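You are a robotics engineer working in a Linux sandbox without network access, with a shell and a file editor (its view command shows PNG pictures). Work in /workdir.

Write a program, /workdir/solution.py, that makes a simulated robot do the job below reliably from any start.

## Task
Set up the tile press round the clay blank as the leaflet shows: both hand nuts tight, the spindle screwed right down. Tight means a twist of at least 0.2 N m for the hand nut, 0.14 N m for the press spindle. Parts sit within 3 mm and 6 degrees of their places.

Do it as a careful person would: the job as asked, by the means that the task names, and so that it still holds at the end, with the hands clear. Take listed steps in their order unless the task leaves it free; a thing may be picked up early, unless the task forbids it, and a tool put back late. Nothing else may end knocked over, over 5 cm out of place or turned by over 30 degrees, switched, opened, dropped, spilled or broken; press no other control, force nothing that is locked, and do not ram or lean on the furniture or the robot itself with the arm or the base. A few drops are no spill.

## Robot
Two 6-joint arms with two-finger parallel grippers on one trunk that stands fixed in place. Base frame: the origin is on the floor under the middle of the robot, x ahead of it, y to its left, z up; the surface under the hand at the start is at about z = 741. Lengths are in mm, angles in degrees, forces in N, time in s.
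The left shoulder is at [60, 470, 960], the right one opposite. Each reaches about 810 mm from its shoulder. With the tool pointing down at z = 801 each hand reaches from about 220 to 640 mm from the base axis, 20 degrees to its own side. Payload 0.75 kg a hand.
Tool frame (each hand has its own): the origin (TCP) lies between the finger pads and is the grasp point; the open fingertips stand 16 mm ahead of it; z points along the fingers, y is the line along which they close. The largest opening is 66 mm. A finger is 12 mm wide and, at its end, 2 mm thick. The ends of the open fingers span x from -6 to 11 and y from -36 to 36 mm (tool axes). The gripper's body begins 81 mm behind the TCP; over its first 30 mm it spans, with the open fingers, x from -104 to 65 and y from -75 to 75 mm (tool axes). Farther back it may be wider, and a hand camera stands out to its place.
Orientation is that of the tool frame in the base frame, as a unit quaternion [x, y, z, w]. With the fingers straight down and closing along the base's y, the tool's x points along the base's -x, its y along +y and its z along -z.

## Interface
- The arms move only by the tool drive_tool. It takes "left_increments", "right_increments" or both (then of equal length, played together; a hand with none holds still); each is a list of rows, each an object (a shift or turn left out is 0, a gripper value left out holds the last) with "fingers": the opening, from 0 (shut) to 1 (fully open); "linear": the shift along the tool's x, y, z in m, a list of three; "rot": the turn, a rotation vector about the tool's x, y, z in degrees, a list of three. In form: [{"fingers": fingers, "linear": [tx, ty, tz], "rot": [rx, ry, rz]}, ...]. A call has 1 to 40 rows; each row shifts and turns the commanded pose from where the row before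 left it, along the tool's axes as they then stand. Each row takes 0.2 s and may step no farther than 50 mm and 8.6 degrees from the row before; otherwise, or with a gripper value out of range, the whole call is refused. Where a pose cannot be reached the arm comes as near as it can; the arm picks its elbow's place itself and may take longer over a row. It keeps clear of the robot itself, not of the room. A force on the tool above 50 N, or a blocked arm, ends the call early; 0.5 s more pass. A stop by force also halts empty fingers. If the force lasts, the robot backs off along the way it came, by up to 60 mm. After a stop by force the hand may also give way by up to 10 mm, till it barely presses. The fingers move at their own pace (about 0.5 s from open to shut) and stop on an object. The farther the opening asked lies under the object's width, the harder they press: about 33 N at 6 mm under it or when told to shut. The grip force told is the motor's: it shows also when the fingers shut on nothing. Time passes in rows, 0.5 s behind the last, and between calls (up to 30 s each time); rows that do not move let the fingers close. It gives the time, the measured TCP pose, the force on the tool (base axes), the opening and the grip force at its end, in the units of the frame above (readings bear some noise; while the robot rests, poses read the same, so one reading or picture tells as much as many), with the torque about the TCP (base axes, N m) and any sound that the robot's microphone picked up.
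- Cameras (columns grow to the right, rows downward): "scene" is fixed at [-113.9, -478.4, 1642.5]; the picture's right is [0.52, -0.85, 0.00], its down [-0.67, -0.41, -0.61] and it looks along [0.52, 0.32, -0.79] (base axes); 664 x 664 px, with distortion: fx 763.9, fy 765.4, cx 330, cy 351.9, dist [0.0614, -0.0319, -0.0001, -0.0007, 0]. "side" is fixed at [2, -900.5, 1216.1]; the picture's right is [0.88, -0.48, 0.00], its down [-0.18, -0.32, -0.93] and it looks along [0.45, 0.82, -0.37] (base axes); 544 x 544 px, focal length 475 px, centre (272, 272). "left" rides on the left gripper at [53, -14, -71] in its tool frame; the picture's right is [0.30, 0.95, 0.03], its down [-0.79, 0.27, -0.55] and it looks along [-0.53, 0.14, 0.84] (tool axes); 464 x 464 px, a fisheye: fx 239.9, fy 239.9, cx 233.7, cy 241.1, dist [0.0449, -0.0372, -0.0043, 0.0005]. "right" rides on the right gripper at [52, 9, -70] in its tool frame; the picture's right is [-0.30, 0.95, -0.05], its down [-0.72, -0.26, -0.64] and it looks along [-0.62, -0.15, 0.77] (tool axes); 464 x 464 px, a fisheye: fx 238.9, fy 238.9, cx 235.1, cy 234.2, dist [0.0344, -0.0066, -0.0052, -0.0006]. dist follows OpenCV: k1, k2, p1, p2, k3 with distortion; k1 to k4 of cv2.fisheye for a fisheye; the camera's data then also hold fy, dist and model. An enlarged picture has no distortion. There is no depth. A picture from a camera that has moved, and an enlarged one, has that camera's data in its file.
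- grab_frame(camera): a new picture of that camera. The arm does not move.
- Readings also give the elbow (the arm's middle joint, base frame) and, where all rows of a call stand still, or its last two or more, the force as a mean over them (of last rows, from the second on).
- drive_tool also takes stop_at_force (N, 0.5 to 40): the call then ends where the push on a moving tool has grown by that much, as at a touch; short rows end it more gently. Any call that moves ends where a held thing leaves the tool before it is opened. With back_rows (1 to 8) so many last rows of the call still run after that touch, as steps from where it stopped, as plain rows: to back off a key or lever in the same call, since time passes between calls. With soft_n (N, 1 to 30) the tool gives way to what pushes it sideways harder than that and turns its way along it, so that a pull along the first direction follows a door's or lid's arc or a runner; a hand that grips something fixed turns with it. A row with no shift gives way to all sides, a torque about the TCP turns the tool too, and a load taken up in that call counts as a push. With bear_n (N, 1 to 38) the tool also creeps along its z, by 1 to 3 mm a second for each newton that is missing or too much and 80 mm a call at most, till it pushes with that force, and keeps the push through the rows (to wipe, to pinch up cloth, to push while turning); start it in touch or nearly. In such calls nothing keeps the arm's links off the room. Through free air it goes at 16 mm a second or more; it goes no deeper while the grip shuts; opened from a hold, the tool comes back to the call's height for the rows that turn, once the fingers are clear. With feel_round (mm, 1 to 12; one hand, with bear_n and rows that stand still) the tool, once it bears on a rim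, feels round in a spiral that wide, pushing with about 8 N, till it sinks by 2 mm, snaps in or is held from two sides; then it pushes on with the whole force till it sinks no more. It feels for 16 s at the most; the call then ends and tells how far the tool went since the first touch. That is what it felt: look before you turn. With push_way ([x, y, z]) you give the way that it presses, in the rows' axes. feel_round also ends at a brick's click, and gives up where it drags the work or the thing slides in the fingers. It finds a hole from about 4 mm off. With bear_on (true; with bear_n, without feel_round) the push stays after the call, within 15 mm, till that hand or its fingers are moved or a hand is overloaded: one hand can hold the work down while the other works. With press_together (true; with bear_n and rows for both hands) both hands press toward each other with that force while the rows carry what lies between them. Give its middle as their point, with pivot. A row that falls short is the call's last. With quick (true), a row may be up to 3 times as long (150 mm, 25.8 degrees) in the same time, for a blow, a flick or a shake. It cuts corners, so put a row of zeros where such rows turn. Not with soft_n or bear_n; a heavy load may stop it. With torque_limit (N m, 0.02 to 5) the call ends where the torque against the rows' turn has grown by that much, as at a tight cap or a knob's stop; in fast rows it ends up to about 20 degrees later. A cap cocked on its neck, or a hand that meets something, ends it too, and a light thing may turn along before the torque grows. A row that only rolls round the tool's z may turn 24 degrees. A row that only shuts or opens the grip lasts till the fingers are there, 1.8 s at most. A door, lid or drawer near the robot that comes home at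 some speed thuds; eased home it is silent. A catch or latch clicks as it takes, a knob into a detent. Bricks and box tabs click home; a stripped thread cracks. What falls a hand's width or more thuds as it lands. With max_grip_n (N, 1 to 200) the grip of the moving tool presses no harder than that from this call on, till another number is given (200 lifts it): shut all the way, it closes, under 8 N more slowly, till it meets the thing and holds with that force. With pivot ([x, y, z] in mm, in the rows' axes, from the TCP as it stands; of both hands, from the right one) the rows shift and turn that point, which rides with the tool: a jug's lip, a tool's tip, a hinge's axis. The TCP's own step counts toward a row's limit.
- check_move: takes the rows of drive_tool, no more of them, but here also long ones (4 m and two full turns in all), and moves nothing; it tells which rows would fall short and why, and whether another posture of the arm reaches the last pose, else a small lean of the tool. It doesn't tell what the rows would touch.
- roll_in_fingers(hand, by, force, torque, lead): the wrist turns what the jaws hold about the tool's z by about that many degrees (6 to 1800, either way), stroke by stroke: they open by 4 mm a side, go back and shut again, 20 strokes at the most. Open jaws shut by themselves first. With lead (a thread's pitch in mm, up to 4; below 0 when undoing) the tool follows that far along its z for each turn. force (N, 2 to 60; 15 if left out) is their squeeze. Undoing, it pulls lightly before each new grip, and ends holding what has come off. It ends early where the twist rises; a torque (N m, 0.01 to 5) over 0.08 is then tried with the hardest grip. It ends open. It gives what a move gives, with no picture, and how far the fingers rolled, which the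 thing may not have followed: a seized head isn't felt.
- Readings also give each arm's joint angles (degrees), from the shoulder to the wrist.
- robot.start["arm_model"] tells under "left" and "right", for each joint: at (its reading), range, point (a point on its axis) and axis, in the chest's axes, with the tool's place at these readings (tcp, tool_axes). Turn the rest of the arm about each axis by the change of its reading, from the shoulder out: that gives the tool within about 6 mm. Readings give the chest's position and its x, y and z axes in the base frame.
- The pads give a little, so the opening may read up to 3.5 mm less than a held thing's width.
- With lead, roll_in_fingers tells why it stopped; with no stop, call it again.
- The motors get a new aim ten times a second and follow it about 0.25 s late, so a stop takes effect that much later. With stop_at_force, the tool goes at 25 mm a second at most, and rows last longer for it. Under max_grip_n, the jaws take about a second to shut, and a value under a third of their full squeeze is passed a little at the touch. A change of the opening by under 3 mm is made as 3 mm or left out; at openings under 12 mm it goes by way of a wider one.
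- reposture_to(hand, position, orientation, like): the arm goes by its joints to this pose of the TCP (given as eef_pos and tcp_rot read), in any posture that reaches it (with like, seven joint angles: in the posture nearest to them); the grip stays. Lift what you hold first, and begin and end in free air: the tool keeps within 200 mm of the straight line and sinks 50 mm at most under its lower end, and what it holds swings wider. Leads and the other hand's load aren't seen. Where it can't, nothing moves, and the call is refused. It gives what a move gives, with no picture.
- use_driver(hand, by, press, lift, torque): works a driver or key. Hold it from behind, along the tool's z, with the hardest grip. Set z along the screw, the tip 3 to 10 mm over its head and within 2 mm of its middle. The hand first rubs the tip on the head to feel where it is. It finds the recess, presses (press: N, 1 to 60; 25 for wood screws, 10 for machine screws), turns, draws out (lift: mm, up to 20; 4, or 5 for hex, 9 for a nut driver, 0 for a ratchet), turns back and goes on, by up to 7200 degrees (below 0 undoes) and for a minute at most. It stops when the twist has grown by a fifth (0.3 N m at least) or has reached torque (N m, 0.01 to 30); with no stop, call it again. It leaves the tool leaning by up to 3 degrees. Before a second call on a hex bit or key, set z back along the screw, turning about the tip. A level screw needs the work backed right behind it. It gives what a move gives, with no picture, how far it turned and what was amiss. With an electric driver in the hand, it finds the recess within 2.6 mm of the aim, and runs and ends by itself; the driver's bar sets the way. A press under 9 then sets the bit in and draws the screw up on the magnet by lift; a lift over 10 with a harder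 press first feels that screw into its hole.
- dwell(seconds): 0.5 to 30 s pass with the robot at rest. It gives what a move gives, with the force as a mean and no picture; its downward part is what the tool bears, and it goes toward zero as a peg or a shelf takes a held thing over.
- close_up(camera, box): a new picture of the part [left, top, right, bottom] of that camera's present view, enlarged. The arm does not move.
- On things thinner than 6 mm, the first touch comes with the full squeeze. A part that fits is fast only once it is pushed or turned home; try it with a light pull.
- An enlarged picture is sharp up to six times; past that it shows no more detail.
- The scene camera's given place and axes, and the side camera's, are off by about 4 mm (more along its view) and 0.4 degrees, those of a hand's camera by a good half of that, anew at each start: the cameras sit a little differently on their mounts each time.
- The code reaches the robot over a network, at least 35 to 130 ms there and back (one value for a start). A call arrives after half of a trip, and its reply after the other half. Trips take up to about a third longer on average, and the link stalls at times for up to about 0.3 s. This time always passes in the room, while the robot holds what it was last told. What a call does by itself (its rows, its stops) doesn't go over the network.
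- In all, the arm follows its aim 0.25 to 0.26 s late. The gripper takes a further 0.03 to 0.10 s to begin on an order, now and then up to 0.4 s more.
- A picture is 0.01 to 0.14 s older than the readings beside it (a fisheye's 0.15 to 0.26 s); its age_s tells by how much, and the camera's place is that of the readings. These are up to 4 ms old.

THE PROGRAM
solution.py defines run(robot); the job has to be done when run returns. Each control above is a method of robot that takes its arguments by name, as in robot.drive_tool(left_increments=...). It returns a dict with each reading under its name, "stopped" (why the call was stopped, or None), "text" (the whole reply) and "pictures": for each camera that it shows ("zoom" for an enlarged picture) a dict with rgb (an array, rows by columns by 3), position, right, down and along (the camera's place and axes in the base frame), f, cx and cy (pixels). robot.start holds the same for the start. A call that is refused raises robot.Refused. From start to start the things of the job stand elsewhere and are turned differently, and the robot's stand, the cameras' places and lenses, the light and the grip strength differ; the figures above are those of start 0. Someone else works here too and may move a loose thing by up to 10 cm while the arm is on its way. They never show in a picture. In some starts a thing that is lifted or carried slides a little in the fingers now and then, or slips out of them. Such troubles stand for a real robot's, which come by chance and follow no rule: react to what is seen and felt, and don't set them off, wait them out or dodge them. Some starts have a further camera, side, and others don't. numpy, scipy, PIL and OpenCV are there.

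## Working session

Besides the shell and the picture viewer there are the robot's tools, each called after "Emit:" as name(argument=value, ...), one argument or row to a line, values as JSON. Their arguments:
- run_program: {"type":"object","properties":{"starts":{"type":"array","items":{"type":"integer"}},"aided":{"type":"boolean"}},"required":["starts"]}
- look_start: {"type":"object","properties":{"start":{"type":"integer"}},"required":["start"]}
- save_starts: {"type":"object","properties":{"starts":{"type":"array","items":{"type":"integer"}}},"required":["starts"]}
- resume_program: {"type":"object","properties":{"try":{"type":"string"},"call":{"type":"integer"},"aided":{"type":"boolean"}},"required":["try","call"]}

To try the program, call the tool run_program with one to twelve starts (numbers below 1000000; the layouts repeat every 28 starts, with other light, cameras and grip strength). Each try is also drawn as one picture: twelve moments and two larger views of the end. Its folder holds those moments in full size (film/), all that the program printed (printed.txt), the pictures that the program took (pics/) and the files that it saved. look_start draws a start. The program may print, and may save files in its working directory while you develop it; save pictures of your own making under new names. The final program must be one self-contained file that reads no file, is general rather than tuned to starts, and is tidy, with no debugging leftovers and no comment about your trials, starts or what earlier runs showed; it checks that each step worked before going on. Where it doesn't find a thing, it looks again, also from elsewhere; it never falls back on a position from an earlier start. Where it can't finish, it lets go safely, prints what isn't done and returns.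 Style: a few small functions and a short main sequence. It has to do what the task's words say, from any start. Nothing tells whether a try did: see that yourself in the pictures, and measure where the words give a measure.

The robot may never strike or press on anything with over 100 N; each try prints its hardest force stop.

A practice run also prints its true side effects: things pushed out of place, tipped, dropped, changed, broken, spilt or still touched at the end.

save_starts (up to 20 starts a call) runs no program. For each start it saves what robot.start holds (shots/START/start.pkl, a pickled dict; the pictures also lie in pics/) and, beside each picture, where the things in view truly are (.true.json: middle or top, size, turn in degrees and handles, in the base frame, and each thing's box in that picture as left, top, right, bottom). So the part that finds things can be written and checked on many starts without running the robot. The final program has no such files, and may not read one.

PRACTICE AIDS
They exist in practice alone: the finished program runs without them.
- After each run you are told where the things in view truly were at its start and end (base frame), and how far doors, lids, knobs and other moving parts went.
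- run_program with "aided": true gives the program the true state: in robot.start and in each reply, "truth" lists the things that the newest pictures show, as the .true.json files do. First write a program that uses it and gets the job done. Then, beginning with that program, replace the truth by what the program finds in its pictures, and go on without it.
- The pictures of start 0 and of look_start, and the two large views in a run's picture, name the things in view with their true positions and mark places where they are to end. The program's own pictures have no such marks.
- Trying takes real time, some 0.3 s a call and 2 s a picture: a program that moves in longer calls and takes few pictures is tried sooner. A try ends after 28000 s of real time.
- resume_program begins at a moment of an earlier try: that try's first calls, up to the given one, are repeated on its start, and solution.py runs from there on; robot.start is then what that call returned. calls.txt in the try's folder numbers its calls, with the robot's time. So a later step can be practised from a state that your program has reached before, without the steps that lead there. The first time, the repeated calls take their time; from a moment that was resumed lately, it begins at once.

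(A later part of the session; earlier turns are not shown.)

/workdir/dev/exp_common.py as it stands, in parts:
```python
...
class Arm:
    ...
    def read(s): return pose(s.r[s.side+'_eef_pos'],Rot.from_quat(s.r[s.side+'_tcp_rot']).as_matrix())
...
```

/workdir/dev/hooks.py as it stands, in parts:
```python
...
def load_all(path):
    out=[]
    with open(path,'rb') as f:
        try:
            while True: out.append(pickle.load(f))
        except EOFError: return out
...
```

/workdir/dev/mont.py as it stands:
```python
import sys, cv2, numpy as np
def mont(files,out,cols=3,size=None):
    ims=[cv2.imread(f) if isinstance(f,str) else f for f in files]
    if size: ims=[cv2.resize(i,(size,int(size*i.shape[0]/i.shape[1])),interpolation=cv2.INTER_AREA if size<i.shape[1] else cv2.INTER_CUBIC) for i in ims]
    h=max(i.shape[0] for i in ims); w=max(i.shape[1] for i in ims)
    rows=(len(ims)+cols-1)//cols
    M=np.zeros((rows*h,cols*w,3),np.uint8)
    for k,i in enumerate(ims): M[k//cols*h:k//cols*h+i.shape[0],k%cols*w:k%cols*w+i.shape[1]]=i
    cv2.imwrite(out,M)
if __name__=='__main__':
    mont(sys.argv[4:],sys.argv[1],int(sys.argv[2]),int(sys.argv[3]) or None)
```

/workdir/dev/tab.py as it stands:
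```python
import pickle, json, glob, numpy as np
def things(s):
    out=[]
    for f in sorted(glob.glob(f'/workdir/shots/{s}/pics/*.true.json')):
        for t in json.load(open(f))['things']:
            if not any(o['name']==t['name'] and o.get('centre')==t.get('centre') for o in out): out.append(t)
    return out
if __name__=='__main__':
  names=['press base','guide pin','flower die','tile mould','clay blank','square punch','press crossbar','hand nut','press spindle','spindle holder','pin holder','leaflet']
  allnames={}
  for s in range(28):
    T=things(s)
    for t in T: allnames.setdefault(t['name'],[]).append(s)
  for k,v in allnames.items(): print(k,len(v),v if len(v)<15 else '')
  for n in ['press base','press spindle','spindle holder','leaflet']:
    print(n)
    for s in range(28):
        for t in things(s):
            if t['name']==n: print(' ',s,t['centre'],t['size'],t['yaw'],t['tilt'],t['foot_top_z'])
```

```bash
cd /workdir && grep -v "snap\|lower" runs/034_start110/log.txt | cut -c1-200 | head -150
```

```text
70 found base 0.33
70 found crossbar 0.85
70 found base 0.42
70 found crossbar 0.86
70 found base 0.42
70 found crossbar 0.86
70 found base 0.42
70 found crossbar 0.86
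70 found punch 0.78
70 found mould 0.67
70 found pin holder 0.62
70 found clay 0.78
70 found spindle holder 0.81
70 found die 0.45
70 found nut 0.78
70 found nut 0.75
70 found spindle 0.64
70 MARK survey
70 drags 4.86 [9, 13, 13]
70 plan mould 0.0 now 0.0 direct 0.0 arm 0 goal [560. 360. 746.] lean 0.03 0.0 w 52.63
110 locate mould 0.74 [ 0.31 -0.04 -1.37 -0.05 -0.01 -0.23]
114 locate mould 0.78 [-0.09  0.35  0.31  0.07 -0.07  0.34]
123 locate mould 0.68 [-0.18 -0.11  0.54  0.03  0.08  0.17]
123 pick mould off [ 0.95 -0.21  0.15 -0.1  -0.1  -0.02]
125 gripped 52.1 52.63 31.3
132 hold mould 0.61 [ 0.47  0.17 -0.24 -0.12 -0.54 -0.18] 0.61 [ 0.47  0.17 -0.24 -0.12 -0.54 -0.18]
139 locate mould 0.69 [-0.85 -0.63  0.15  0.1  -0.04 -0.01]
139 drags 3.86 [9, 13, 13]
139 drag grasp 5.09 0 lean 50.08 along -0.23 [-80.54  46.5    0.  ]
153 locate base 0.68 [ 0.09  1.04  1.24 -0.12  0.03 -0.17]
156 locate base 0.68 [ 0.08 -0.41  0.51 -0.08  0.03  0.14]
167 locate base 0.6 [-0.39  0.37  0.47  0.01 -0.06 -0.18]
169 post 13.9
175 dragged [-77.86  52.02  -0.6    0.5    0.62   2.25] 14.6 [  9.3  -2.2 -10.2]
192 search base 170 [0.15 0.41 0.33 0.68 0.33 0.68]
192 drag error [ 0.39  7.71  1.32 -0.09 -0.32 -0.63] turn 32.81
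192 drags 2.63 [13, 13]
192 plan crossbar 0.07 now 0.05 direct 0.07 arm 1 goal [ 470. -210.  746.] lean 10.05 10.0 w 30.08
208 locate crossbar 0.91 [-0.14 -0.86  1.41  0.34 -0.12 -0.06]
211 locate crossbar 0.91 [-0.01 -0.28  0.46 -0.02 -0.08  0.09]
213 locate crossbar 0.91 [ 0.09  0.12  0.11  0.01  0.04 -0.08]
213 pick crossbar off [-0.7   0.87 -0.07  0.    0.18  0.22]
214 gripped 29.8 30.08 30.6
219 hold crossbar 0.88 [-0.22 -0.35 -0.06  0.39 -0.37 -0.04] 0.88 [-0.22 -0.35 -0.06  0.39 -0.37 -0.04]
226 locate crossbar 0.56 [ 9.55 13.49 -1.91 -0.1  -0.06  1.21]
226 drags 2.52 [13, 13]
226 drag grasp 1.6 0 lean 30.28 along -0.87 [-94.05  94.05   0.  ]
240 locate base 0.72 [0.21 0.4  1.59 0.04 0.39 0.34]
246 locate base 0.69 [ 0.19 -0.28 -0.15  0.02 -0.13  0.  ]
251 locate base 0.55 [ 0.24  0.37  0.79 -0.1   0.13 -0.05]
252 post 16.1
262 dragged [-95.47  89.87   8.27  -0.98  -0.08  -2.98] 13.3 [  4.6 -13.   -9.7]
278 search base 170 [0.23 0.45 0.38 0.72 0.38 0.72]
278 drag error [-10.9   -2.49   1.73   0.16  -0.35   0.09] turn 31.13
278 drags 1.24 [12]
278 drag grasp 0.01 0 lean 0.38 along -1.0 [-86.97  86.97   0.  ]
288 locate base 0.68 [ 0.35 -0.45  0.72 -0.41  0.17  0.01]
291 locate base 0.71 [0.72 0.3  0.03 0.09 0.02 0.1 ]
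302 locate base 0.61 [-0.18  0.21  0.18  0.09 -0.05 -0.19]
303 post 16.4
312 dragged [-85.16  86.69   9.52  -1.24  -0.65  -2.13] 16.7 [  8.4 -12.   -6.8]
328 search die 110 [  0.02   0.33  89.94   0.29 180.     0.62   4.77   0.01  90.41   0.37 179.62   0.1 ]
328 neighbour die 0.33 0.62 [ -2.87  -0.78  10.95 179.15  16.93   0.07]
328 search base 170 [0.28 0.43 0.35 0.69 0.35 0.69]
328 drag error [-0.59 -0.47  1.9   0.24 -0.26  2.82] turn 14.62
328 drags 0.0 []
328 MARK step 0 pin
328 plan pin 0.06 now 0.03 direct 0.06 arm 0 goal [437.78 199.05 754.92] lean 9.96 9.95 w 7.52
344 locate pin 0.66 [ 0.21  0.5   0.66  0.15 -0.1   0.17]
347 locate pin 0.65 [-0.15 -0.35 -0.32 -0.1  -0.07  0.07]
351 locate pin 0.7 [0.2  0.09 0.36 0.   0.05 0.02]
351 pick pin off [ 0.33  1.28 -0.41  0.16  0.2  -0.21]
352 gripped 6.2 7.52 31.0
360 hold pin 0.55 [-0.43  0.15 -0.07 -0.01  0.04  0.07] 0.55 [-0.43  0.15 -0.07 -0.01  0.04  0.07]
360 locate base 0.75 [ 0.08  0.11  0.53 -0.04 -0.08 -0.06]
368 lined 12.03 [ 0.58 -0.95 17.57 -0.16  0.27 -0.11] [ 1.1 -0.6  1.3]
371 felt {'seconds': np.float64(2.525399827692308)} [-1.62 -0.65 -1.62 -0.19  0.64 -0.03] [ 1.3 -1.1  7.1] 
372 locate base 0.63 [-0.36  0.56  0.07  0.11  0.16  0.08]
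372 seen [-2.14 -0.55 -1.58 -0.26  0.82 -0.1 ]
377 locate base 0.64 [ 0.3  -0.43  0.29 -0.07  0.04  0.05]
377 mounted pin 0.45 [-0.42 -0.24  0.17 -0.46  0.46 -0.45]
377 MARK step 1 pin
377 plan pin 0.22 now 0.11 direct 0.22 arm 0 goal [397.47 258.24 755.92] lean 19.84 20.23 w 7.52
384 locate pin 0.74 [-0.06  0.19 -0.27  0.05 -0.04  0.01]
387 locate pin 0.74 [-0.08 -0.27 -0.03 -0.03  0.   -0.02]
390 locate pin 0.75 [ 0.02  0.36  0.28 -0.01  0.07 -0.03]
390 pick pin off [ 0.29  0.97  1.36  0.11 -0.01 -0.09]
391 gripped 6.2 7.52 31.1
403 hold pin 0.65 [-0.52  0.26 -0.07 -0.21  0.09  0.27] 0.65 [-0.52  0.26 -0.07 -0.21  0.09  0.27]
403 locate base 0.72 [-0.01 -1.14 -0.03 -0.32  0.12  0.03]
408 lined 12.03 [-0.5   0.32 17.43  0.07  0.3   0.04] [ 0.8 -0.2  1.5]
411 felt {'seconds': np.float64(2.525399827692308)} [ 0.72 -0.77 -1.44 -0.23 -0.36 -0.05] [-2.9  2.3  8.9] 
412 locate base 0.62 [ 0.29  0.1  -0.16  0.21 -0.31  0.16]
412 seen [ 0.8  -0.62 -1.28  0.15 -0.36 -0.21]
417 locate base 0.57 [ 0.25 -0.07  0.11  0.06  0.3  -0.05]
417 mounted pin 0.48 [ 0.23  0.   -0.07 -0.05 -0.01 -0.1 ]
417 MARK step 2 die
417 plan die 1000.0 now 1000.0 direct 1000.0 arm 0 goal [418.2  227.65 768.26] lean 180.0 0.19 w 52.63
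417 TROUBLE no hand can bring the die to its place
436 search die 170 [  0.03   0.49  90.11   0.18 179.99   0.36   2.14   0.13  94.17   0.32 177.04   0.13]
511 search die 2000 [  0.1    0.49  90.04   0.17 179.95   0.31   2.19   0.19  80.66   0.13 180.     0.  ]
511 plan die 2.16 now 0.78 direct 1000.0 arm 0 via [395.   0. 746.] lean 19.97 20.0 w 42.29
543 locate die 0.71 [ 0.48  0.4   1.19 -0.05 -0.    0.03]
546 locate die 0.66 [ 0.1  -0.19 -0.02 -0.04 -0.    0.07]
548 locate die 0.65 [0.01 0.17 0.06 0.03 0.01 0.04]
548 pick die off [-0.55  0.57 -2.31  0.2   0.42 -0.03]
550 gripped 41.2 42.29 30.1
561 hold die 0.59 [ 0.11 -0.05  0.05 -0.24 -0.03 -0.04] 0.59 [ 0.11 -0.05  0.05 -0.24 -0.03 -0.04]
568 locate die 0.69 [ 4.02 -2.76 -0.24 -0.03 -0.02  0.43]
568 plan die 0.26 now 0.25 direct 0.26 arm 0 goal [418.2  227.65 768.26] lean 5.02 5.14 w 52.63
579 locate die 0.7 [ 0.34  1.31  0.11  0.04  0.05 -0.13]
582 locate die 0.72 [ 0.15  0.03  0.2  -0.03 -0.   -0.06]
585 locate die 0.72 [-0.05  0.04 -0.33  0.    0.09  0.11]
585 pick die off [ 0.63  0.98 -0.95  0.14  0.06  0.13]
586 gripped 51.8 52.63 31.3
594 hold die 0.68 [-0.21 -0.12 -0.3   0.06  0.15 -0.33] 0.68 [-0.21 -0.12 -0.3   0.06  0.15 -0.33]
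594 locate base 0.61 [-1.07  1.11 -0.11 -0.04 -0.02 -0.13]
599 lined 30.73 [-0.01 -0.08 36.26  0.28 -0.24 -0.05] [-0.1  0.5  0.8]
604 felt {'seconds': np.float64(3.9641073723076934)} [-0.69 -0.12 -0.95  0.05  0.03  0.04] [-1.4  0.6  8.6] 
605 locate base 0.55 [ 0.39  0.01 -0.05  0.07  0.08 -0.05]
605 seen [-0.36  0.17 -0.9   0.02  0.14  0.09]
610 locate base 0.64 [ 0.06 -0.3   0.26  0.06 -0.15  0.01]
610 mounted die 0.68 [ 0.02 -0.26  0.52 -0.47 -0.37 -0.15]
610 MARK step 3 mould
610 plan mould 0.0 now 0.0 direct 0.0 arm 0 goal [417.53 228.4  777.  ] lean 0.1 0.29 w 52.63
614 locate mould 0.75 [-0.18  0.74  0.28 -0.21  0.02 -0.05]
619 locate mould 0.7 [ 0.05  0.31  0.42 -0.03  0.02 -0.46]
623 locate mould 0.67 [-0.01 -0.16 -0.31 -0.13 -0.    0.41]
623 pick mould off [ 0.35 -0.14 -0.92  0.24  0.12  0.13]
624 gripped 52.1 52.63 31.0
631 hold mould 0.7 [-0.18 -0.05 -0.03 -0.44 -0.28  0.11] 0.7 [-0.18 -0.05 -0.03 -0.44 -0.28  0.11]
631 locate base 0.62 [ 0.08 -0.16 -0.08 -0.14 -0.1   0.2 ]
635 lined 22.09 [ 0.6  -0.28 27.25 -0.05 -0.17  0.16] [-0.9  0.5  0.5]
638 felt {'seconds': np.float64(3.2989762461538463)} [-1.32 -1.22 -1.4  -0.18  0.14  0.13] [-1.2  2.6 10.2] 
639 locate base 0.56 [ 0.19  0.16 -0.34  0.04  0.05  0.12]
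639 seen [-1.31 -0.97 -1.06 -0.2   0.2   0.  ]
644 locate base 0.63 [-0.18  0.02  0.31 -0.15  0.08 -0.19]
644 mounted mould 0.67 [ 0.45  0.25  0.82 -0.49 -0.96  0.14]
644 MARK step 4 clay
644 plan clay 1.09 now 0.03 direct 1000.0 arm 1 via [395. -30. 746.] lean 10.0 10.0 w 40.41
655 locate clay 0.13 [  0.27 -11.62   0.77  -0.01  -0.01   4.67]
655 TROUBLE the clay is not where it was
671 search clay 170 [ 0.    0.37 90.    0.    0.    0.   89.27  0.3 ]
747 search crossbar 110 [  0.17   0.69  89.72   0.14 179.9    0.68]
747 neighbour crossbar 0.34 0.69 [-2.29 -5.46  4.51 -0.07  0.05 -0.2 ]
747 search clay 2000 [  0.02   0.31  89.99   0.36   0.87   0.33 123.79   0.27]
747 plan clay 3.56 now 2.26 direct 1000.0 arm 1 via [365. -15. 746.] lean 35.0 35.0 w 40.41
777 locate clay 0.18 [-10.75  -9.01  -0.01  -0.     0.    -2.4 ]
777 TROUBLE the clay is not where it was
795 search clay 170 [ 0.    0.48 90.    0.39 52.08  0.27 88.94  0.32]
```

```bash
cd /workdir && cat dev/off.py; cat dev/sm.py; grep -n "snap" runs/034_start110/log.txt | awk '{print $1,$3}' | tr '\n' ' ' | cut -c1-1500; python3 - <<'E'
exec(open('/workdir/dev/off.py').read())
for tag,st in load_all('/workdir/runs/034_start110/marks.pkl')[:2]:
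    print(tag,[(k,f[:3,3].round()) for k,f,p in st['parts']])
E
```

```text
import sys,glob,pickle,time,types,os
sys.path.insert(0,'/workdir/dev')
from mont import mont
from tab import things
for f in sorted(glob.glob('/workdir/src/*.py')): exec(compile(open(f).read(),f,'exec'))
np.set_printoptions(suppress=True,precision=2,linewidth=200)
SV=[1,4,5,7,9,14,18,26]
def load_survey(s,path=None):
    d=pickle.load(open(path or f'/workdir/runs/010_start{s}/survey.pkl','rb'))
    rob=types.SimpleNamespace(start=d['start']); arms={k:Arm(rob,k) for k in('left','right')}; views=[]
    for r in d['views']:
        a=arms[r['side']]; v=View(a,r['pic']); v.joints,v.opening=r['joints'],r['opening']; v.frame=a.tool(v.joints)@a.mount; views.append(v)
    return list(arms.values()),views,d['start']
def draw(view,members,frame,img=None,col=(0,255,0),k=2,blockers=()):
    if img is None: img=cv2.resize(view.rgb[...,::-1],None,fx=k,fy=k,interpolation=cv2.INTER_CUBIC)
    for sh,loc in members:
        _,px,_,_=view.outline(sh,frame@loc,blockers)
        for p in px: cv2.circle(img,tuple(int(v) for v in ((p+.5)*k-.5)*16),14,col,-1,cv2.LINE_AA,4)
    return img
def calibrated(s,path=None):
    arms,views,st=load_survey(s,path); c=f'/tmp/cal_{(path or str(s)).replace("/","_")}.pkl'
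    wide=[v for v in views if v.fisheye is not None]
    if not os.path.exists(c):
        for a in arms: calibrate_camera([v for v in views if v.arm is a and v.fisheye is None][0])
        for v in wide: v.frame=v.arm.tool(v.joints)@v.arm.mount
        tz=calibrate_arms(arms,wide); pickle.dump(([(a.trim,a.bracket) for a in arms],tz,np.median(abs(DEBUG['miss']))),open(c,'wb'))
    cal,tz,DEBUG['med']=pickle.load(open(c,'rb'))
    for a,(t,b) in zip(arms,cal): a.trim,a.bracket=t,b
    for v in wide: v.frame=v.arm.tool(v.joints)@v.arm.mount
    return arms,wide,st,tz
ALLSV=sorted(glob.glob('/workdir/runs/*/survey.pkl'))
def startof(p): return int(p.split('start')[1].split('/')[0])
exec(open('/workdir/dev/hooks.py').read())
def show_trace(run,t0,t1):
    T=load_all(f'/workdir/runs/{run}/trace.pkl'); f=lambda v:' '.join(f'{x:5.2f}' for x in v)
    for a,b in zip(T,T[1:]):
        if t0<=b['t']<=t1: print(f"{b['t']:.0f}",[w for w in b['who'] if w not in('follow','line')][-1][:6].ljust(6),b['rows'],'dcmd',f((b['cmd']-a['cmd'])[:5]),'| lag',f((b['read']-b['cmd'])[:5]),'| dtip',' '.join(f'{x:4.1f}' for x in b['tip']-a['tip']))
def off_bench(run):
    rob=types.SimpleNamespace(start=pickle.load(open(f'/workdir/runs/{run}/survey.pkl','rb'))['start']); return Bench(rob)
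def snap_view(bench,rec):
    dev_restore(bench,rec['state']); r=rec['view']; a=bench.arms[r['side']=='right']
    v=View(a,dict(r['pic'],rgb=cv2.imdecode(r['pic']['rgb'],1))); v.joints,v.opening,v.frame=r['joints'],r['opening'],r['frame']; return v
def snaps(run): return load_all(f'/workdir/runs/{run}/snaps.pkl')
def quiet(): LOGFILE[:]=[open('/dev/null','w')]
def search_case(run,k):
    r=load_all(f'/workdir/runs/{run}/searches.pkl')[k]; b=off_bench(run); dev_restore(b,r['state']); views=[]
    for q in r['views']:
        v=View(b.arms[q['side']=='right'],q['pic']); v.joints,v.opening,v.frame=q['joints'],q['opening'],q['frame']; views.append(v)
    return b,b.parts[r['part']],views,r['truth']
def survey_views(run):
    b=off_bench(run); dev_restore(b,mark(run,'survey')); views=[]
    for r in pickle.load(open(f'/workdir/runs/{run}/survey.pkl','rb'))['views']:
        a=b.arms[r['side']=='right']; v=View(a,r['pic']); v.joints,v.opening=r['joints'],r['opening']; v.frame=a.tool(v.joints)@a.mount; views.append(v)
    return b,views
import sys,cv2
sys.path.insert(0,'/workdir/dev')
from mont import mont
# sm.py run cols crop(x0,y0,x1,y1|-) size n...
run,cols,crop,size=sys.argv[1:5]
ims=[cv2.imread(f'/workdir/runs/{run}/s{int(n):03d}.jpg') for n in sys.argv[5:]]
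if crop!='-':
    a,b,c,d=map(int,crop.split(',')); ims=[i[b:d,a:c] for i in ims]
mont(ims,'/tmp/m.png',int(cols),int(size))
22:110 1 26:114 2 33:123 3 37:132 4 40:139 5 44:153 6 47:156 7 54:167 8 58:192 9 63:208 10 66:211 11 69:213 12 73:219 13 76:226 14 80:240 15 85:246 16 88:251 17 92:278 18 97:288 19 100:291 20 106:302 21 112:328 22 118:344 23 121:347 24 125:351 25 129:360 26 131:360 27 140:372 28 143:377 29 145:377 30 149:384 31 152:387 32 155:390 33 159:403 34 161:403 35 168:412 36 171:417 37 173:417 38 179:511 39 182:543 40 185:546 41 188:548 42 192:561 43 195:568 44 198:579 45 201:582 46 204:585 47 208:594 48 210:594 49 217:605 50 220:610 51 222:610 52 226:614 53 230:619 54 234:623 55 238:631 56 240:631 57 246:639 58 249:644 59 251:644 60 255:655 61 261:747 62 264:777 63 268:870 64 
survey [('base', array([596.,  14., 747.])), ('crossbar', array([421., -61., 745.])), ('punch', array([ 386., -207.,  745.])), ('mould', array([467., 250., 746.])), ('pin holder', array([356.,  90., 746.])), ('clay', array([ 535., -217.,  745.])), ('spindle holder', array([ 627., -260.,  778.])), ('die', array([653., 206., 747.])), ('nut', array([ 441., -322.,  744.])), ('nut', array([350., 198., 747.])), ('spindle', array([ 650., -161.,  749.])), ('pin', array([362.,  73., 750.])), ('pin', array([350., 108., 750.]))]
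step 0 pin [('base', array([418., 229., 748.])), ('crossbar', array([ 480., -197.,  744.])), ('punch', array([ 386., -207.,  745.])), ('mould', array([559., 359., 746.])), ('pin holder', array([356.,  90., 746.])), ('clay', array([ 535., -217.,  745.])), ('spindle holder', array([ 627., -260.,  778.])), ('die', array([650., 205., 758.])), ('nut', array([ 441., -322.,  744.])), ('nut', array([350., 198., 747.])), ('spindle', array([ 650., -161.,  749.])), ('pin', array([362.,  73., 750.])), ('pin', array([350., 108., 750.]))]
```

```bash
cd /workdir && cat src/30_view.py src/60_detect.py
```

```text
# ---------------------------------------------------------------- pictures

def camera_pose(picture):
    axes = np.array([picture["right"], picture["down"], picture["along"]]).T
    return pose(picture["position"], Rotation.from_matrix(axes).as_matrix())


class View:
    """A picture from a hand's camera, with the state of the arm that took it."""

    def __init__(self, arm, picture):
        self.arm, self.joints, self.opening = arm, arm.joints(), float(arm.value("opening"))
        self.frame = arm.tool() @ arm.mount
        self.rgb, self.size = picture["rgb"], len(picture["rgb"])
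        self.focal = np.array([picture["f"], picture.get("fy", picture["f"])])
        self.centre = np.array([picture["cx"], picture["cy"]])
        self.fisheye = picture["dist"] if picture.get("model") == "fisheye" else None
        self.slopes = {}

    @property
    def eye(self):
        return self.frame[:3, 3]

    @property
    def tool(self):
        return self.frame @ inv(self.arm.mount)

    def fingers(self):
        return [s for side in JAWS for s in placed(JAWS[side], self.tool @ shift(y=side * self.opening / 2))]

    def project(self, points):
        local = (np.atleast_2d(points) - self.eye) @ self.frame[:3, :3]
        gain = 1 / np.maximum(local[..., 2], 1e-3)
        if self.fisheye is not None:
            off = np.hypot(local[..., 0], local[..., 1]) + 1e-9
            angle = np.arctan2(off, local[..., 2])
            gain = angle * np.polyval([*self.fisheye[::-1], 1], np.minimum(angle, 1.2) ** 2) / off
        return local[..., :2] * gain[..., None] * self.focal + self.centre - 0.5

    def contains(self, pixels, border=3):
        inside = np.all((pixels > border) & (pixels < self.size - 1 - border), -1)
        return inside if self.fisheye is None else inside & (norm(pixels - self.centre, axis=-1) < 0.52 * self.size)

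    def pixels_per_mm(self, point):
        return self.focal[0] / norm(point - self.eye)

    def open_area(self):
        """The pixels that the fingers leave free."""
        mask = np.ones((self.size, self.size), np.uint8)
        for piece in self.arm.hand(self.opening)[:4]:
            points = apply(self.tool, np.linspace(piece[:, None], piece, 7).reshape(-1, 3))
            cv2.fillConvexPoly(mask, cv2.convexHull(np.clip(self.project(points), -9999, 9999).astype(np.int32)), 0)
        return cv2.erode(mask, np.ones((11, 11)))

    def colours(self, grid):
        """The colours at a grid of points, and which of them are in sight."""
        pixels = self.project(grid).astype(np.float32)
        seen = self.contains(pixels) & (cv2.remap(self.open_area(), pixels, None, cv2.INTER_NEAREST) > 0)
        return cv2.remap(self.rgb, pixels, None, cv2.INTER_CUBIC), seen & (pixels[..., 1] < 0.8 * self.size)

    def slope(self, blur):
        """Colour gradients along columns and rows, in units of the picture's grain."""
        if blur not in self.slopes:
            image = np.log(cv2.GaussianBlur(self.rgb.astype(np.float32), (0, 0), blur) + 40)
            pair = [cv2.Sobel(image, cv2.CV_32F, *way) / 8 for way in ((1, 0), (0, 1))]
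            grain = 1.5 * np.median(norm(pair[0][::3, ::3], axis=2)) + 0.004 / blur
            self.slopes[blur] = [part / grain for part in pair]
        return self.slopes[blur]

    def contrast(self, pixels, normals, blur):
        """Edge strength across the normals at rows of pixels."""
        grid = pixels.astype(np.float32)
        across, down = (cv2.remap(part, grid, None, cv2.INTER_LINEAR) for part in self.slope(blur))
        a, b = normals[:, :1, None].astype(np.float32), normals[:, 1:, None].astype(np.float32)
        crossing, along = norm(across * a + down * b, axis=2), norm(down * a - across * b, axis=2)
        return np.maximum(crossing - 1.2 * along, 0)

    def outline(self, shape, frame, blockers):
        """Visible edge points of a shape: places, pixels, normals in the picture and weights."""
        points, ways, weights = shape.visible(frame, self.eye, [*blockers, *self.fingers()])
        pixels = self.project(points)
        normals = unit(self.project(points + 0.2 * ways) - pixels)[:, ::-1] * [1, -1]
        keep = self.contains(pixels)
        return points[keep], pixels[keep], normals[keep], weights[keep]


def edge_offsets(view, pixels, normals, reach):
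    """For each outline point the way to the likeliest edge along its normal, and that edge's clearness."""
    blur = 1.0 if reach < 8 else 1.6
    steps = np.arange(-np.ceil(reach) - 1, np.ceil(reach) + 2)
    profile = view.contrast(pixels[:, None] + steps[:, None] * normals[:, None], normals, blur)
    before, middle, after = profile[:, :-2], profile[:, 1:-1], profile[:, 2:]
    clear = np.where((middle >= before) & (middle > after), middle ** 2 / (middle ** 2 + 6), 0)
    best = np.arange(len(pixels)), np.argmax(clear * np.exp(-1.5 * (steps[1:-1] / reach) ** 2), 1)
    peak = 0.5 * (after - before)[best] / np.maximum((2 * middle - before - after)[best], 1e-6)
    return steps[1:-1][best[1]] + np.clip(peak, -0.5, 0.5), clear[best]


def edge_equations(view, shape, frame, blockers, pivot, reach):
    """Normal equations for the nudge about the pivot that lays the shape on the picture's edges."""
    points, pixels, normals, weights = view.outline(shape, frame, blockers)
    if len(points) < 8:
        return np.zeros((6, 6)), np.zeros(6), np.zeros(2)
    offsets, clear = edge_offsets(view, pixels, normals, reach)
    rates = np.stack([((view.project(points + 0.1 * way) - pixels) * normals).sum(1) * 10 for way in (X, Y, Z)], 1)
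    rates = np.c_[rates, np.radians(np.cross(points - pivot, rates))]
    trust = weights * clear / (1 + (offsets / (0.35 * reach)) ** 2) ** 2
    weighted = rates.T * trust / (0.5 * reach) ** 2
    return weighted @ rates, weighted @ offsets, np.array([(weights * clear * (abs(offsets) < 2)).sum(), weights.sum()])


def fit(views, members, frame, slack, reach, blockers=(), axes=np.eye(3)):
    """Fits a rigid group of (shape, pose in the group) to the views. Gives its pose and the share of edges found.
    Slack tells how far it may shift along and turn about the axes, reach how far off its edges are sought."""
    basis = np.kron(np.eye(2), axes)
    start, stiffness = frame, basis / np.square(slack, dtype=float) @ basis.T
    widest = np.clip(reach * views[0].pixels_per_mm(frame[:3, 3]), 4, 40)
    for band in np.r_[np.geomspace(widest, 3, 2 + int(1.5 * np.log(widest))), 3]:
        solids = [placed(shape.solids, frame @ local) for shape, local in members]
        terms = [edge_equations(view, shape, frame @ local, sum(solids[:i] + solids[i + 1:], list(blockers)),
                                frame[:3, 3], band) for view in views for i, (shape, local) in enumerate(members)]
        matrix, vector, (found, total) = (sum(term) for term in zip(*terms))
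        frame = nudged(frame, np.linalg.solve(matrix + stiffness, vector + stiffness @ gap(start, frame)))
    return frame, found / (total + 10)


def best_of(fits, lead):
    """The first of these fits, unless another one's score leads by so much."""
    best = max(fits, key=lambda found: found[1])
    return best if best[1] > fits[0][1] + lead else fits[0]


def edges_met(view, shape, frame, shifts, blockers):
    """For each shift of the shape, the share of its outline that lies on edges of the picture."""
    points, _, normals, weights = (values[::len(values) // 120 + 1] for values in view.outline(shape, frame, blockers))
    if len(points) < 8:
        return np.zeros(len(shifts))
    contrast = view.contrast(view.project(points[:, None] + shifts), normals, 1.6)
    return weights @ (contrast ** 2 / (contrast ** 2 + 20)) / (weights.sum() + 10)


def slide(views, shape, frames, shifts, blockers=()):
    """Of these poses, each tried with all these shifts, the one at which the shape meets the most edges."""
    scores = np.array([sum(edges_met(view, shape, frame, shifts, blockers) for view in views) for frame in frames])
    k, i = np.unravel_index(scores.argmax(), scores.shape)
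    return pose(shifts[i]) @ frames[k]


# ---------------------------------------------------------------- finding things

CORNER, FAR_CORNER, CELL = np.array([140.0, -620.0]), np.array([860.0, 680.0]), 2.0
GROUND = ground_grid(CORNER, FAR_CORNER, CELL, 0)
FLAT_SLACK = (10, 10, 1.5, 0.3, 0.3, 10)


def cells(points):
    """The index into a map of the ground for each point."""
    index = ((points[..., :2] - CORNER) / CELL + 0.5).astype(np.int32)
    return np.clip(index[..., 0], 0, GROUND.shape[0] - 1), np.clip(index[..., 1], 0, GROUND.shape[1] - 1)


def footprint(points):
    corners = cv2.convexHull(np.stack(cells(points)[::-1], -1))
    return cv2.fillConvexPoly(np.zeros(GROUND.shape[:2], np.uint8), corners, 1) > 0


def grown(area, margin):
    disc = cv2.getStructuringElement(cv2.MORPH_ELLIPSE, (2 * int(margin / CELL) + 1,) * 2)
    return cv2.dilate(area.astype(np.float32), disc).astype(area.dtype)


def top_view(views, z):
    """The views joined into one from above, sharp at this height, in colours relative to the table's."""
    grid, total, weights = GROUND + Z * z, np.full(GROUND.shape, -5e-7), 1e-7
    for view in views:
        rgb, seen = view.colours(grid)
        colours, steep = np.log(rgb + np.float32(8)), unit(view.eye - grid)[..., 2]
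        below = colours[seen & (steep > 0.65) & (abs(grid[..., 0] - 450) < 200) & (abs(grid[..., 1] - 80) < 420)]
        if len(below) > 500:
            table = np.median(below[below[:, 2] >= np.median(below[:, 2])], 0)
            weight = (steep ** 12 * cv2.blur(np.float32(~grown(~seen, 10)), (7, 7)))[..., None]
            total, weights = total + (colours - table) * weight, weights + weight
    return np.float32(total / weights @ np.array([[1 / 3, 1, 0], [1 / 3, -1, 1], [1 / 3, 0, -1]]))


def edge_maps(top):
    """For eight directions of an edge, how clearly the top view shows one."""
    down, across = (cv2.Sobel(top, cv2.CV_32F, *way) / 8 for way in ((0, 1), (1, 0)))
    for angle in np.radians(np.arange(8, dtype=np.float32) * 22.5):
        c, s = np.cos(angle), np.sin(angle)
        strength = np.maximum(norm(across * c - down * s, axis=2) - norm(down * c + across * s, axis=2), 0)
        yield cv2.blur(cv2.dilate(strength ** 2 / (strength ** 2 + 0.025 ** 2), np.ones((3, 3))), (3, 3))


def pattern_mean(maps, offsets):
    """For each cell, the mean of the maps' values, each taken at its offset from that cell."""
    return sum(np.roll(values, -np.round(offset[:2] / CELL).astype(int), (0, 1)) for values, offset in zip(maps, offsets)) / len(offsets)


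def likeness(part, top):
    """A map of how like the part's colour the top view is."""
    colour, spread = COLOURS[part.kind]
    return np.float32(np.exp(-0.5 * (((top - colour) / spread) ** 2).sum(2)))


def colour_match(part, views, frame):
    """How well the views show the part's colour in this pose, from 0 to 1."""
    core = apply(frame, part.shape.core)
    return min(1.0, 2 * likeness(part, top_view(views, core[:, 2].max()))[cells(core)].mean())


def proposals(part, rest, views, table, allowed):
    """The poses at which the part, lying this way, best matches the top view, each with its match in colour."""
    level = np.median(part.shape.visible(rest, Z * 1e4)[0][:, 2])
    top, upright = top_view(views, table + level), abs(rest[2, 2]) > 0.99
    edges, alike = list(edge_maps(top)), likeness(part, top)
    angles = np.arange(0, 360 / len(part.twins) if upright else 360, min(10, 700 / np.ptp(part.shape.points)))
    scores, hues = [], []
    for angle in angles:
        points, ways, _ = part.shape.visible(spin(angle) @ rest, Z * 1e4)
        use = np.flatnonzero((abs(ways[:, 2]) < 0.7) & (abs(points[:, 2] - level) < 25))
        use = use[::len(use) // 90 + 1]
        outline = pattern_mean([edges[round(heading(way) / 22.5) % 8] for way in ways[use]], points[use])
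        hues.append(pattern_mean(repeat(alike), apply(spin(angle) @ rest, part.shape.core)))
        scores.append(hues[-1] * outline ** 2 * allowed)
    scores = np.array(scores)
    for _ in range(4 if upright else 12):
        k, *cell = np.unravel_index(scores.argmax(), scores.shape)
        yield pose(GROUND[tuple(cell)] + Z * table) @ spin(angles[k]) @ rest, hues[k][tuple(cell)]
        similar = np.cos(np.radians(angles - angles[k])) > (-2 if upright else 0.9)
        scores[similar[:, None, None] & (norm(GROUND - GROUND[tuple(cell)], axis=2) < 16)] = 0


def facing(views, point, count=4):
    """The views that show this point best."""
    seen = [v for v in views if v.contains(v.project(point), 25)[0] and not hidden(point[None], v.eye, v.fingers(), -3)[0]]
    return sorted(seen, key=lambda view: norm(view.eye - point))[:count]


def settle_on_table(part, views, frame, reach, blockers=()):
    """The pose of a part that lies on the table within reach of this pose, and the share of its edges found."""
    centre, steps = pose(apply(frame, part.shape.middle)), np.linspace(-reach, reach, 19)
    turned = [centre @ spin(k * 120 / np.ptp(part.shape.points)) @ inv(centre) @ frame for k in range(-2, 3)]
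    frame = slide(views, part.shape, turned, box(steps, steps, [0]), blockers)
    return fit(views, part.alone, frame, FLAT_SLACK, 3, blockers)


def table_area(top):
    """Where the table is: within the long straight edges at which the darker floor ends."""
    area, slope = np.ones(GROUND.shape[:2], bool), np.stack(np.gradient(cv2.blur(top[..., 0], (3, 3))), -1)
    for inward in (0, 90):
        rises = []
        for angle in np.arange(inward - 20, inward + 20, 0.5):
            normal = turn(Z * angle)[:, 0]
            depth = np.int32((GROUND @ normal + 1200) / CELL)
            rise = np.bincount(depth.ravel(), (np.clip(slope @ normal[:2], -0.1, 0.1) * np.clip(2 * top[..., 0] + 2.2, 0, 1)).ravel())
            rises.append((rise.max(), depth > rise.argmax()))
        rise, inside = max(rises, key=lambda found: found[0])
        DEBUG[inward] = rise  #DEV
        area &= inside | (rise < 4)
    return area


def come_to_rest(part, frame, surface):
    """The pose, raised and tipped so that the part's middle is as low as this map of heights allows."""
    points, centre = apply(frame, part.shape.points), pose(apply(frame, part.shape.middle))
    x, y, _ = (points - centre[:3, 3]).T
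    rise, *slopes = linprog([1, 0, 0], np.c_[-np.ones(len(x)), -y, x], points[:, 2] - surface[cells(points)],
                            bounds=[(None, None), (-0.8, 0.8), (-0.8, 0.8)]).x
    return nudged(centre, np.r_[0, 0, rise, np.degrees(np.arctan(slopes)), 0]) @ inv(centre) @ frame


def settle_on_things(part, views, frame, surface, blockers):
    """The pose of a part that lies on or against other things near this pose, and the share of its edges found."""
    shifts, fits = box(*[range(-8, 9, 2)] * 2, (-5, 0, 5)), []
    for step in box((-5, 5), (-5, 5), [0]):
        guess = slide(views, part.shape, [come_to_rest(part, pose(step) @ frame, surface)], shifts, blockers)
        fits.append(fit(views, part.alone, guess, (8, 8, 8, 4, 4, 8), 5, blockers))
    return max(fits, key=lambda found: found[1] * part.credit(found[0]))


def wrong_face(part, view, frame):
    """Whether a part in this pose would show its boss or flower where the picture doesn't, or the other way round."""
    if part.kind not in FACES or abs(frame[2, 2]) < 0.7:
        return False
    (*radii, on_top), upright = FACES[part.kind], frame[2, 2] > 0
    rings = [at_height(ring(radius * part.scale), 2 * part.shape.middle[2] * upright) for radius in radii]
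    inner, outer = np.log(view.colours(apply(frame, rings))[0][..., 0] + 16.0)
    ripple, brighter = np.median(abs(inner - np.roll(inner, 2))), np.median(inner) - np.median(outer)
    DEBUG["boss"] = ripple, brighter  #DEV
    return (ripple > 0.035 if part.kind == "die" else brighter > 0.22) != (upright == on_top)


def detect(part, rest, views, table, allowed, others, surface=None):
    """The likeliest pose of a part that lies this way within the allowed area, and how sure it is.
    It is sought on the table, or on a surface that is given as a map of heights."""
    blockers, best = [solid for other in others for solid in other.solids], (rest, 0.0)
    taken = np.any([footprint(other.points) for other in others], 0)
    level, allowed = (table, allowed & ~taken) if surface is None else (table + 15, allowed & grown(surface > table, 80))
    for frame, hue in proposals(part, rest, views, level, allowed):
        near = facing(views, apply(frame, part.shape.middle))
        if near:
            frame, score = (settle_on_table(part, near, frame, 9, blockers) if surface is None
                            else settle_on_things(part, near, frame, surface, blockers))
            if allowed[cells(apply(frame, part.shape.middle))] and distance(apply(frame, part.shape.points), blockers).min() > -4:
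                score *= min(1.0, 2 * hue) * part.credit(frame) * (0.3 if wrong_face(part, near[0], frame) else 1)
                DEBUG.setdefault("cand", []).append((part.kind, frame, score, hue, DEBUG.get("boss")))  #DEV
                best = max(best, (frame, score - 0.05 * (surface is not None)), key=lambda found: found[1])
    return best


def measure_scale(parts, views):
    """The parts' true scale and the table's height, from where the parts seem to be in each view."""
    sights = []
    for part in parts:
        found = [(*fit([view], part.alone, part.frame, (20, 20, 20, 0.3, 0.3, 3), 8), view.eye) for view in views]
        found = sorted(found, key=lambda item: -item[1] / norm(item[2] - part.middle))[:6]
        sights.append([(eye, frame[:3, 3] - eye) for frame, _, eye in found])
    eyes, rays = np.moveaxis(sights, 2, 0)
    ratios = np.arange(0.9, 1.1, 0.001)
    places = eyes + ratios[:, None, None, None] * rays
    best = norm(places - np.median(places, 2, keepdims=True), axis=3).sum((1, 2)).argmin()
    DEBUG["scale"] = places[best][0], 0  #DEV
    return parts[0].scale * ratios[best], np.median(places[best, ..., 2])
```

```bash
cd /workdir && python3 dev/sm.py 034_start110 3 - 420 10 13 14 61 62 63
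```

```text
(no output)
```

View /tmp/m.png

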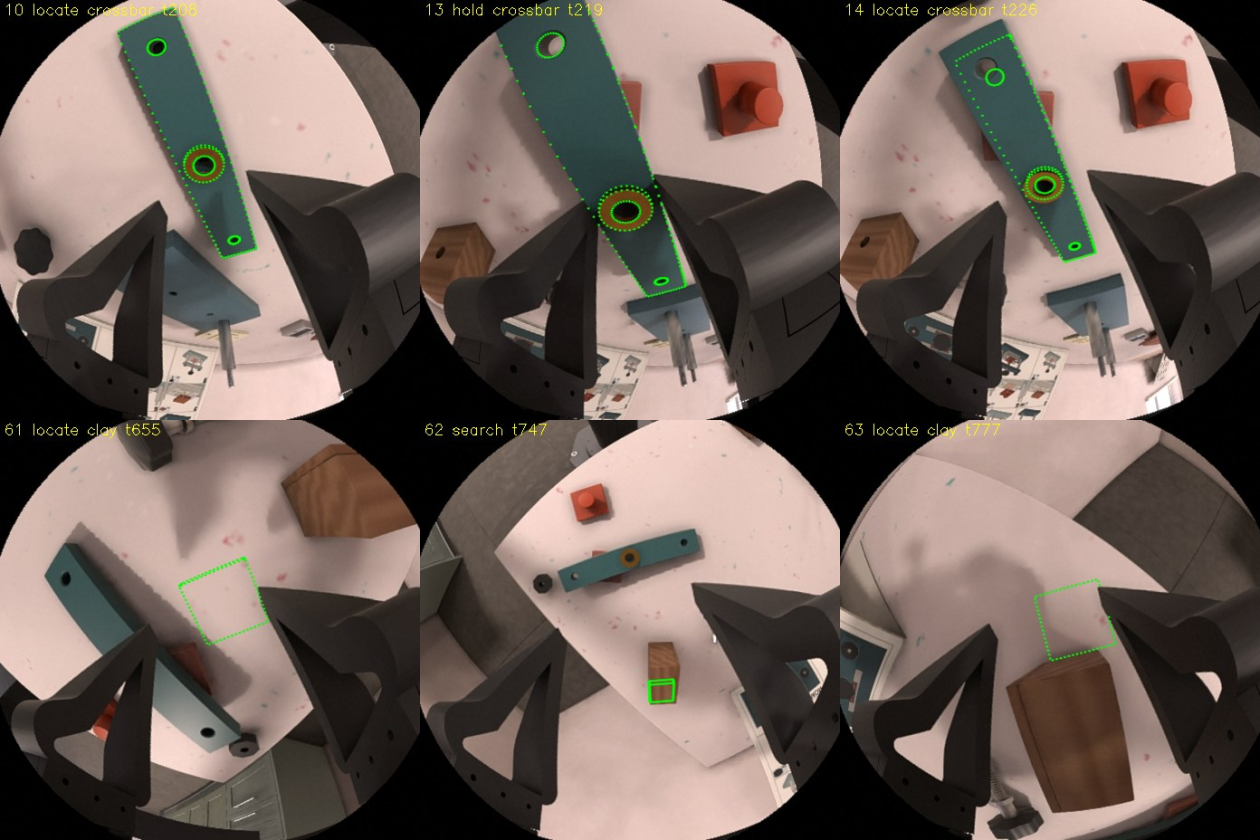

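```bash
cd /workdir && for d in runs/02[3-9]_* runs/03[04]_*; do [ -f $d/log.txt ] && grep -H "TROUBLE\|neighbour" $d/log.txt | sed 's#runs/##; s#/log.txt##' | cut -c1-130 | head -6; done | head -90
```

```text
024_start14:322 TROUBLE the pin is not where it was
024_start14:336 TROUBLE no hand can bring the pin to its place
024_start14:356 TROUBLE no hand can bring the pin to its place
024_start14:377 TROUBLE no hand can bring the pin to its place
024_start14:397 TROUBLE no hand can bring the pin to its place
024_start14:417 TROUBLE no hand can bring the pin to its place
024_start22:403 TROUBLE no hand can bring the pin to its place
024_start22:422 TROUBLE no hand can bring the pin to its place
024_start22:441 TROUBLE no hand can bring the pin to its place
024_start22:458 TROUBLE no hand can bring the pin to its place
024_start22:494 TROUBLE the fingers did not get hold of the pin
024_start22:510 TROUBLE no hand can bring the pin to its place
024_start27:407 TROUBLE the pin is not where it was
024_start27:428 TROUBLE the pin is not where it was
024_start27:443 TROUBLE no hand can bring the pin to its place
024_start27:466 TROUBLE no hand can bring the pin to its place
024_start27:482 TROUBLE no hand can bring the pin to its place
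024_start27:501 TROUBLE no hand can bring the pin to its place
024_start4:110 TROUBLE the nut is not where it was
024_start4:437 TROUBLE the pin has been moved
024_start4:462 TROUBLE the pin is not where it was
024_start50:113 TROUBLE the nut is not where it was
024_start50:229 TROUBLE the right arm was stopped: stopped in row 7 (right hand): the held thing left the tool; the commanded pose
024_start50:313 TROUBLE the left arm was stopped: stopped in row 8 (left hand): the held thing left the tool; the commanded pose i
024_start50:530 TROUBLE the pin did not stay where it was laid
024_start50:545 TROUBLE no hand can bring the pin to its place
024_start50:574 TROUBLE the pin has been moved
024_start55:310 TROUBLE no hand can bring the pin to its place
024_start55:327 TROUBLE no hand can bring the pin to its place
024_start55:343 TROUBLE no hand can bring the pin to its place
024_start55:369 TROUBLE the pin is not where it was
024_start55:385 TROUBLE no hand can bring the pin to its place
024_start55:404 TROUBLE no hand can bring the pin to its place
025_start10:460 TROUBLE the right arm was stopped: stopped in row 7 (right hand): the held thing left the tool; the commanded pose
025_start13:565 TROUBLE the right arm was stopped: stopped in row 8 (right hand): the arm was blocked; the commanded pose is now t
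025_start13:625 TROUBLE the right arm was stopped: stopped in row 5 (right hand): the arm was blocked; the commanded pose is now t
025_start13:695 TROUBLE the right arm does not get to [432.  82. 880.]
025_start21:842 TROUBLE the right arm does not get to [363. 103. 930.]
025_start3:537 TROUBLE the right arm was stopped: stopped in row 1 (right hand): the held thing left the tool; the commanded pose 
025_start3:577 TROUBLE the fingers did not get hold of the clay
025_start3:592 TROUBLE no hand can bring the clay to its place
025_start3:609 TROUBLE no hand can bring the clay to its place
025_start3:626 TROUBLE no hand can bring the clay to its place
025_start3:644 TROUBLE no hand can bring the clay to its place
025_start5:162 TROUBLE the left arm was stopped: stopped in row 11 (left hand): the arm was blocked; the commanded pose is now the
025_start6:577 TROUBLE the crossbar is not where it was
025_start6:590 TROUBLE no hand can bring the crossbar to its place
025_start6:604 TROUBLE no hand can bring the crossbar to its place
025_start6:616 TROUBLE no hand can bring the crossbar to its place
025_start6:628 TROUBLE no hand can bring the crossbar to its place
025_start6:642 TROUBLE no hand can bring the crossbar to its place
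025_start8:476 TROUBLE the left arm was stopped: stopped in row 6 (left hand): the held thing left the tool; the commanded pose is
025_start8:588 TROUBLE the clay is not where it was
026_start16:126 TROUBLE the right arm was stopped: stopped in row 4 (right hand): the held thing left the tool; the commanded pose
026_start17:145 TROUBLE the left arm does not get to [518.  83. 895.]
026_start17:494 TROUBLE the left arm was stopped: stopped in row 8 (left hand): the held thing left the tool; the commanded pose i
026_start17:773 TROUBLE the nut is not where it was
026_start25:115 TROUBLE the crossbar is not where it was
027_start14:353 TROUBLE the left arm was stopped: stopped in row 14 (left hand): the held thing left the tool; the commanded pose 
027_start14:779 TROUBLE the press is not where it was
027_start16:260 TROUBLE the right arm was stopped: stopped in row 17 (right hand): the held thing left the tool; the commanded pos
027_start16:379 TROUBLE the pin is not where it was
027_start16:396 TROUBLE no hand can bring the pin to its place
027_start16:489 TROUBLE no hand can bring the pin to its place
027_start16:535 TROUBLE the fingers did not get hold of the pin
027_start16:567 TROUBLE the pin has been moved
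027_start19:334 TROUBLE the die is not where it was
027_start22:213 TROUBLE the mould is not where it was
027_start23:462 TROUBLE the nut is not where it was
027_start24:520 TROUBLE the right arm was stopped: stopped in row 7 (right hand): the held thing left the tool; the commanded pose
027_start25:384 TROUBLE the fingers did not get hold of the die
027_start25:433 TROUBLE the left arm was stopped: stopped in row 35 (left hand): the held thing left the tool; the commanded pose 
028_start14:164 TROUBLE TEST DROP pin
028_start14:332 TROUBLE TEST DROP pin
028_start14:617 TROUBLE TEST DROP punch
028_start14:694 TROUBLE TEST DROP nut
028_start14:992 TROUBLE TEST DROP nut
028_start14:1182 TROUBLE the right arm was stopped: stopped in row 1 (right hand): the held thing left the tool; the commanded pos
028_start16:253 TROUBLE TEST DROP pin
028_start27:124 TROUBLE TEST DROP pin
028_start27:193 TROUBLE TEST DROP pin
028_start27:397 TROUBLE TEST DROP punch
028_start27:547 TROUBLE TEST DROP nut
028_start27:735 TROUBLE TEST DROP nut
028_start27:910 TROUBLE the press is not where it was
028_start3:247 TROUBLE TEST DROP pin
028_start3:353 TROUBLE TEST DROP pin
028_start3:370 TROUBLE no hand can bring the pin to its place
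028_start3:387 TROUBLE no hand can bring the pin to its place
028_start3:404 TROUBLE no hand can bring the pin to its place
```

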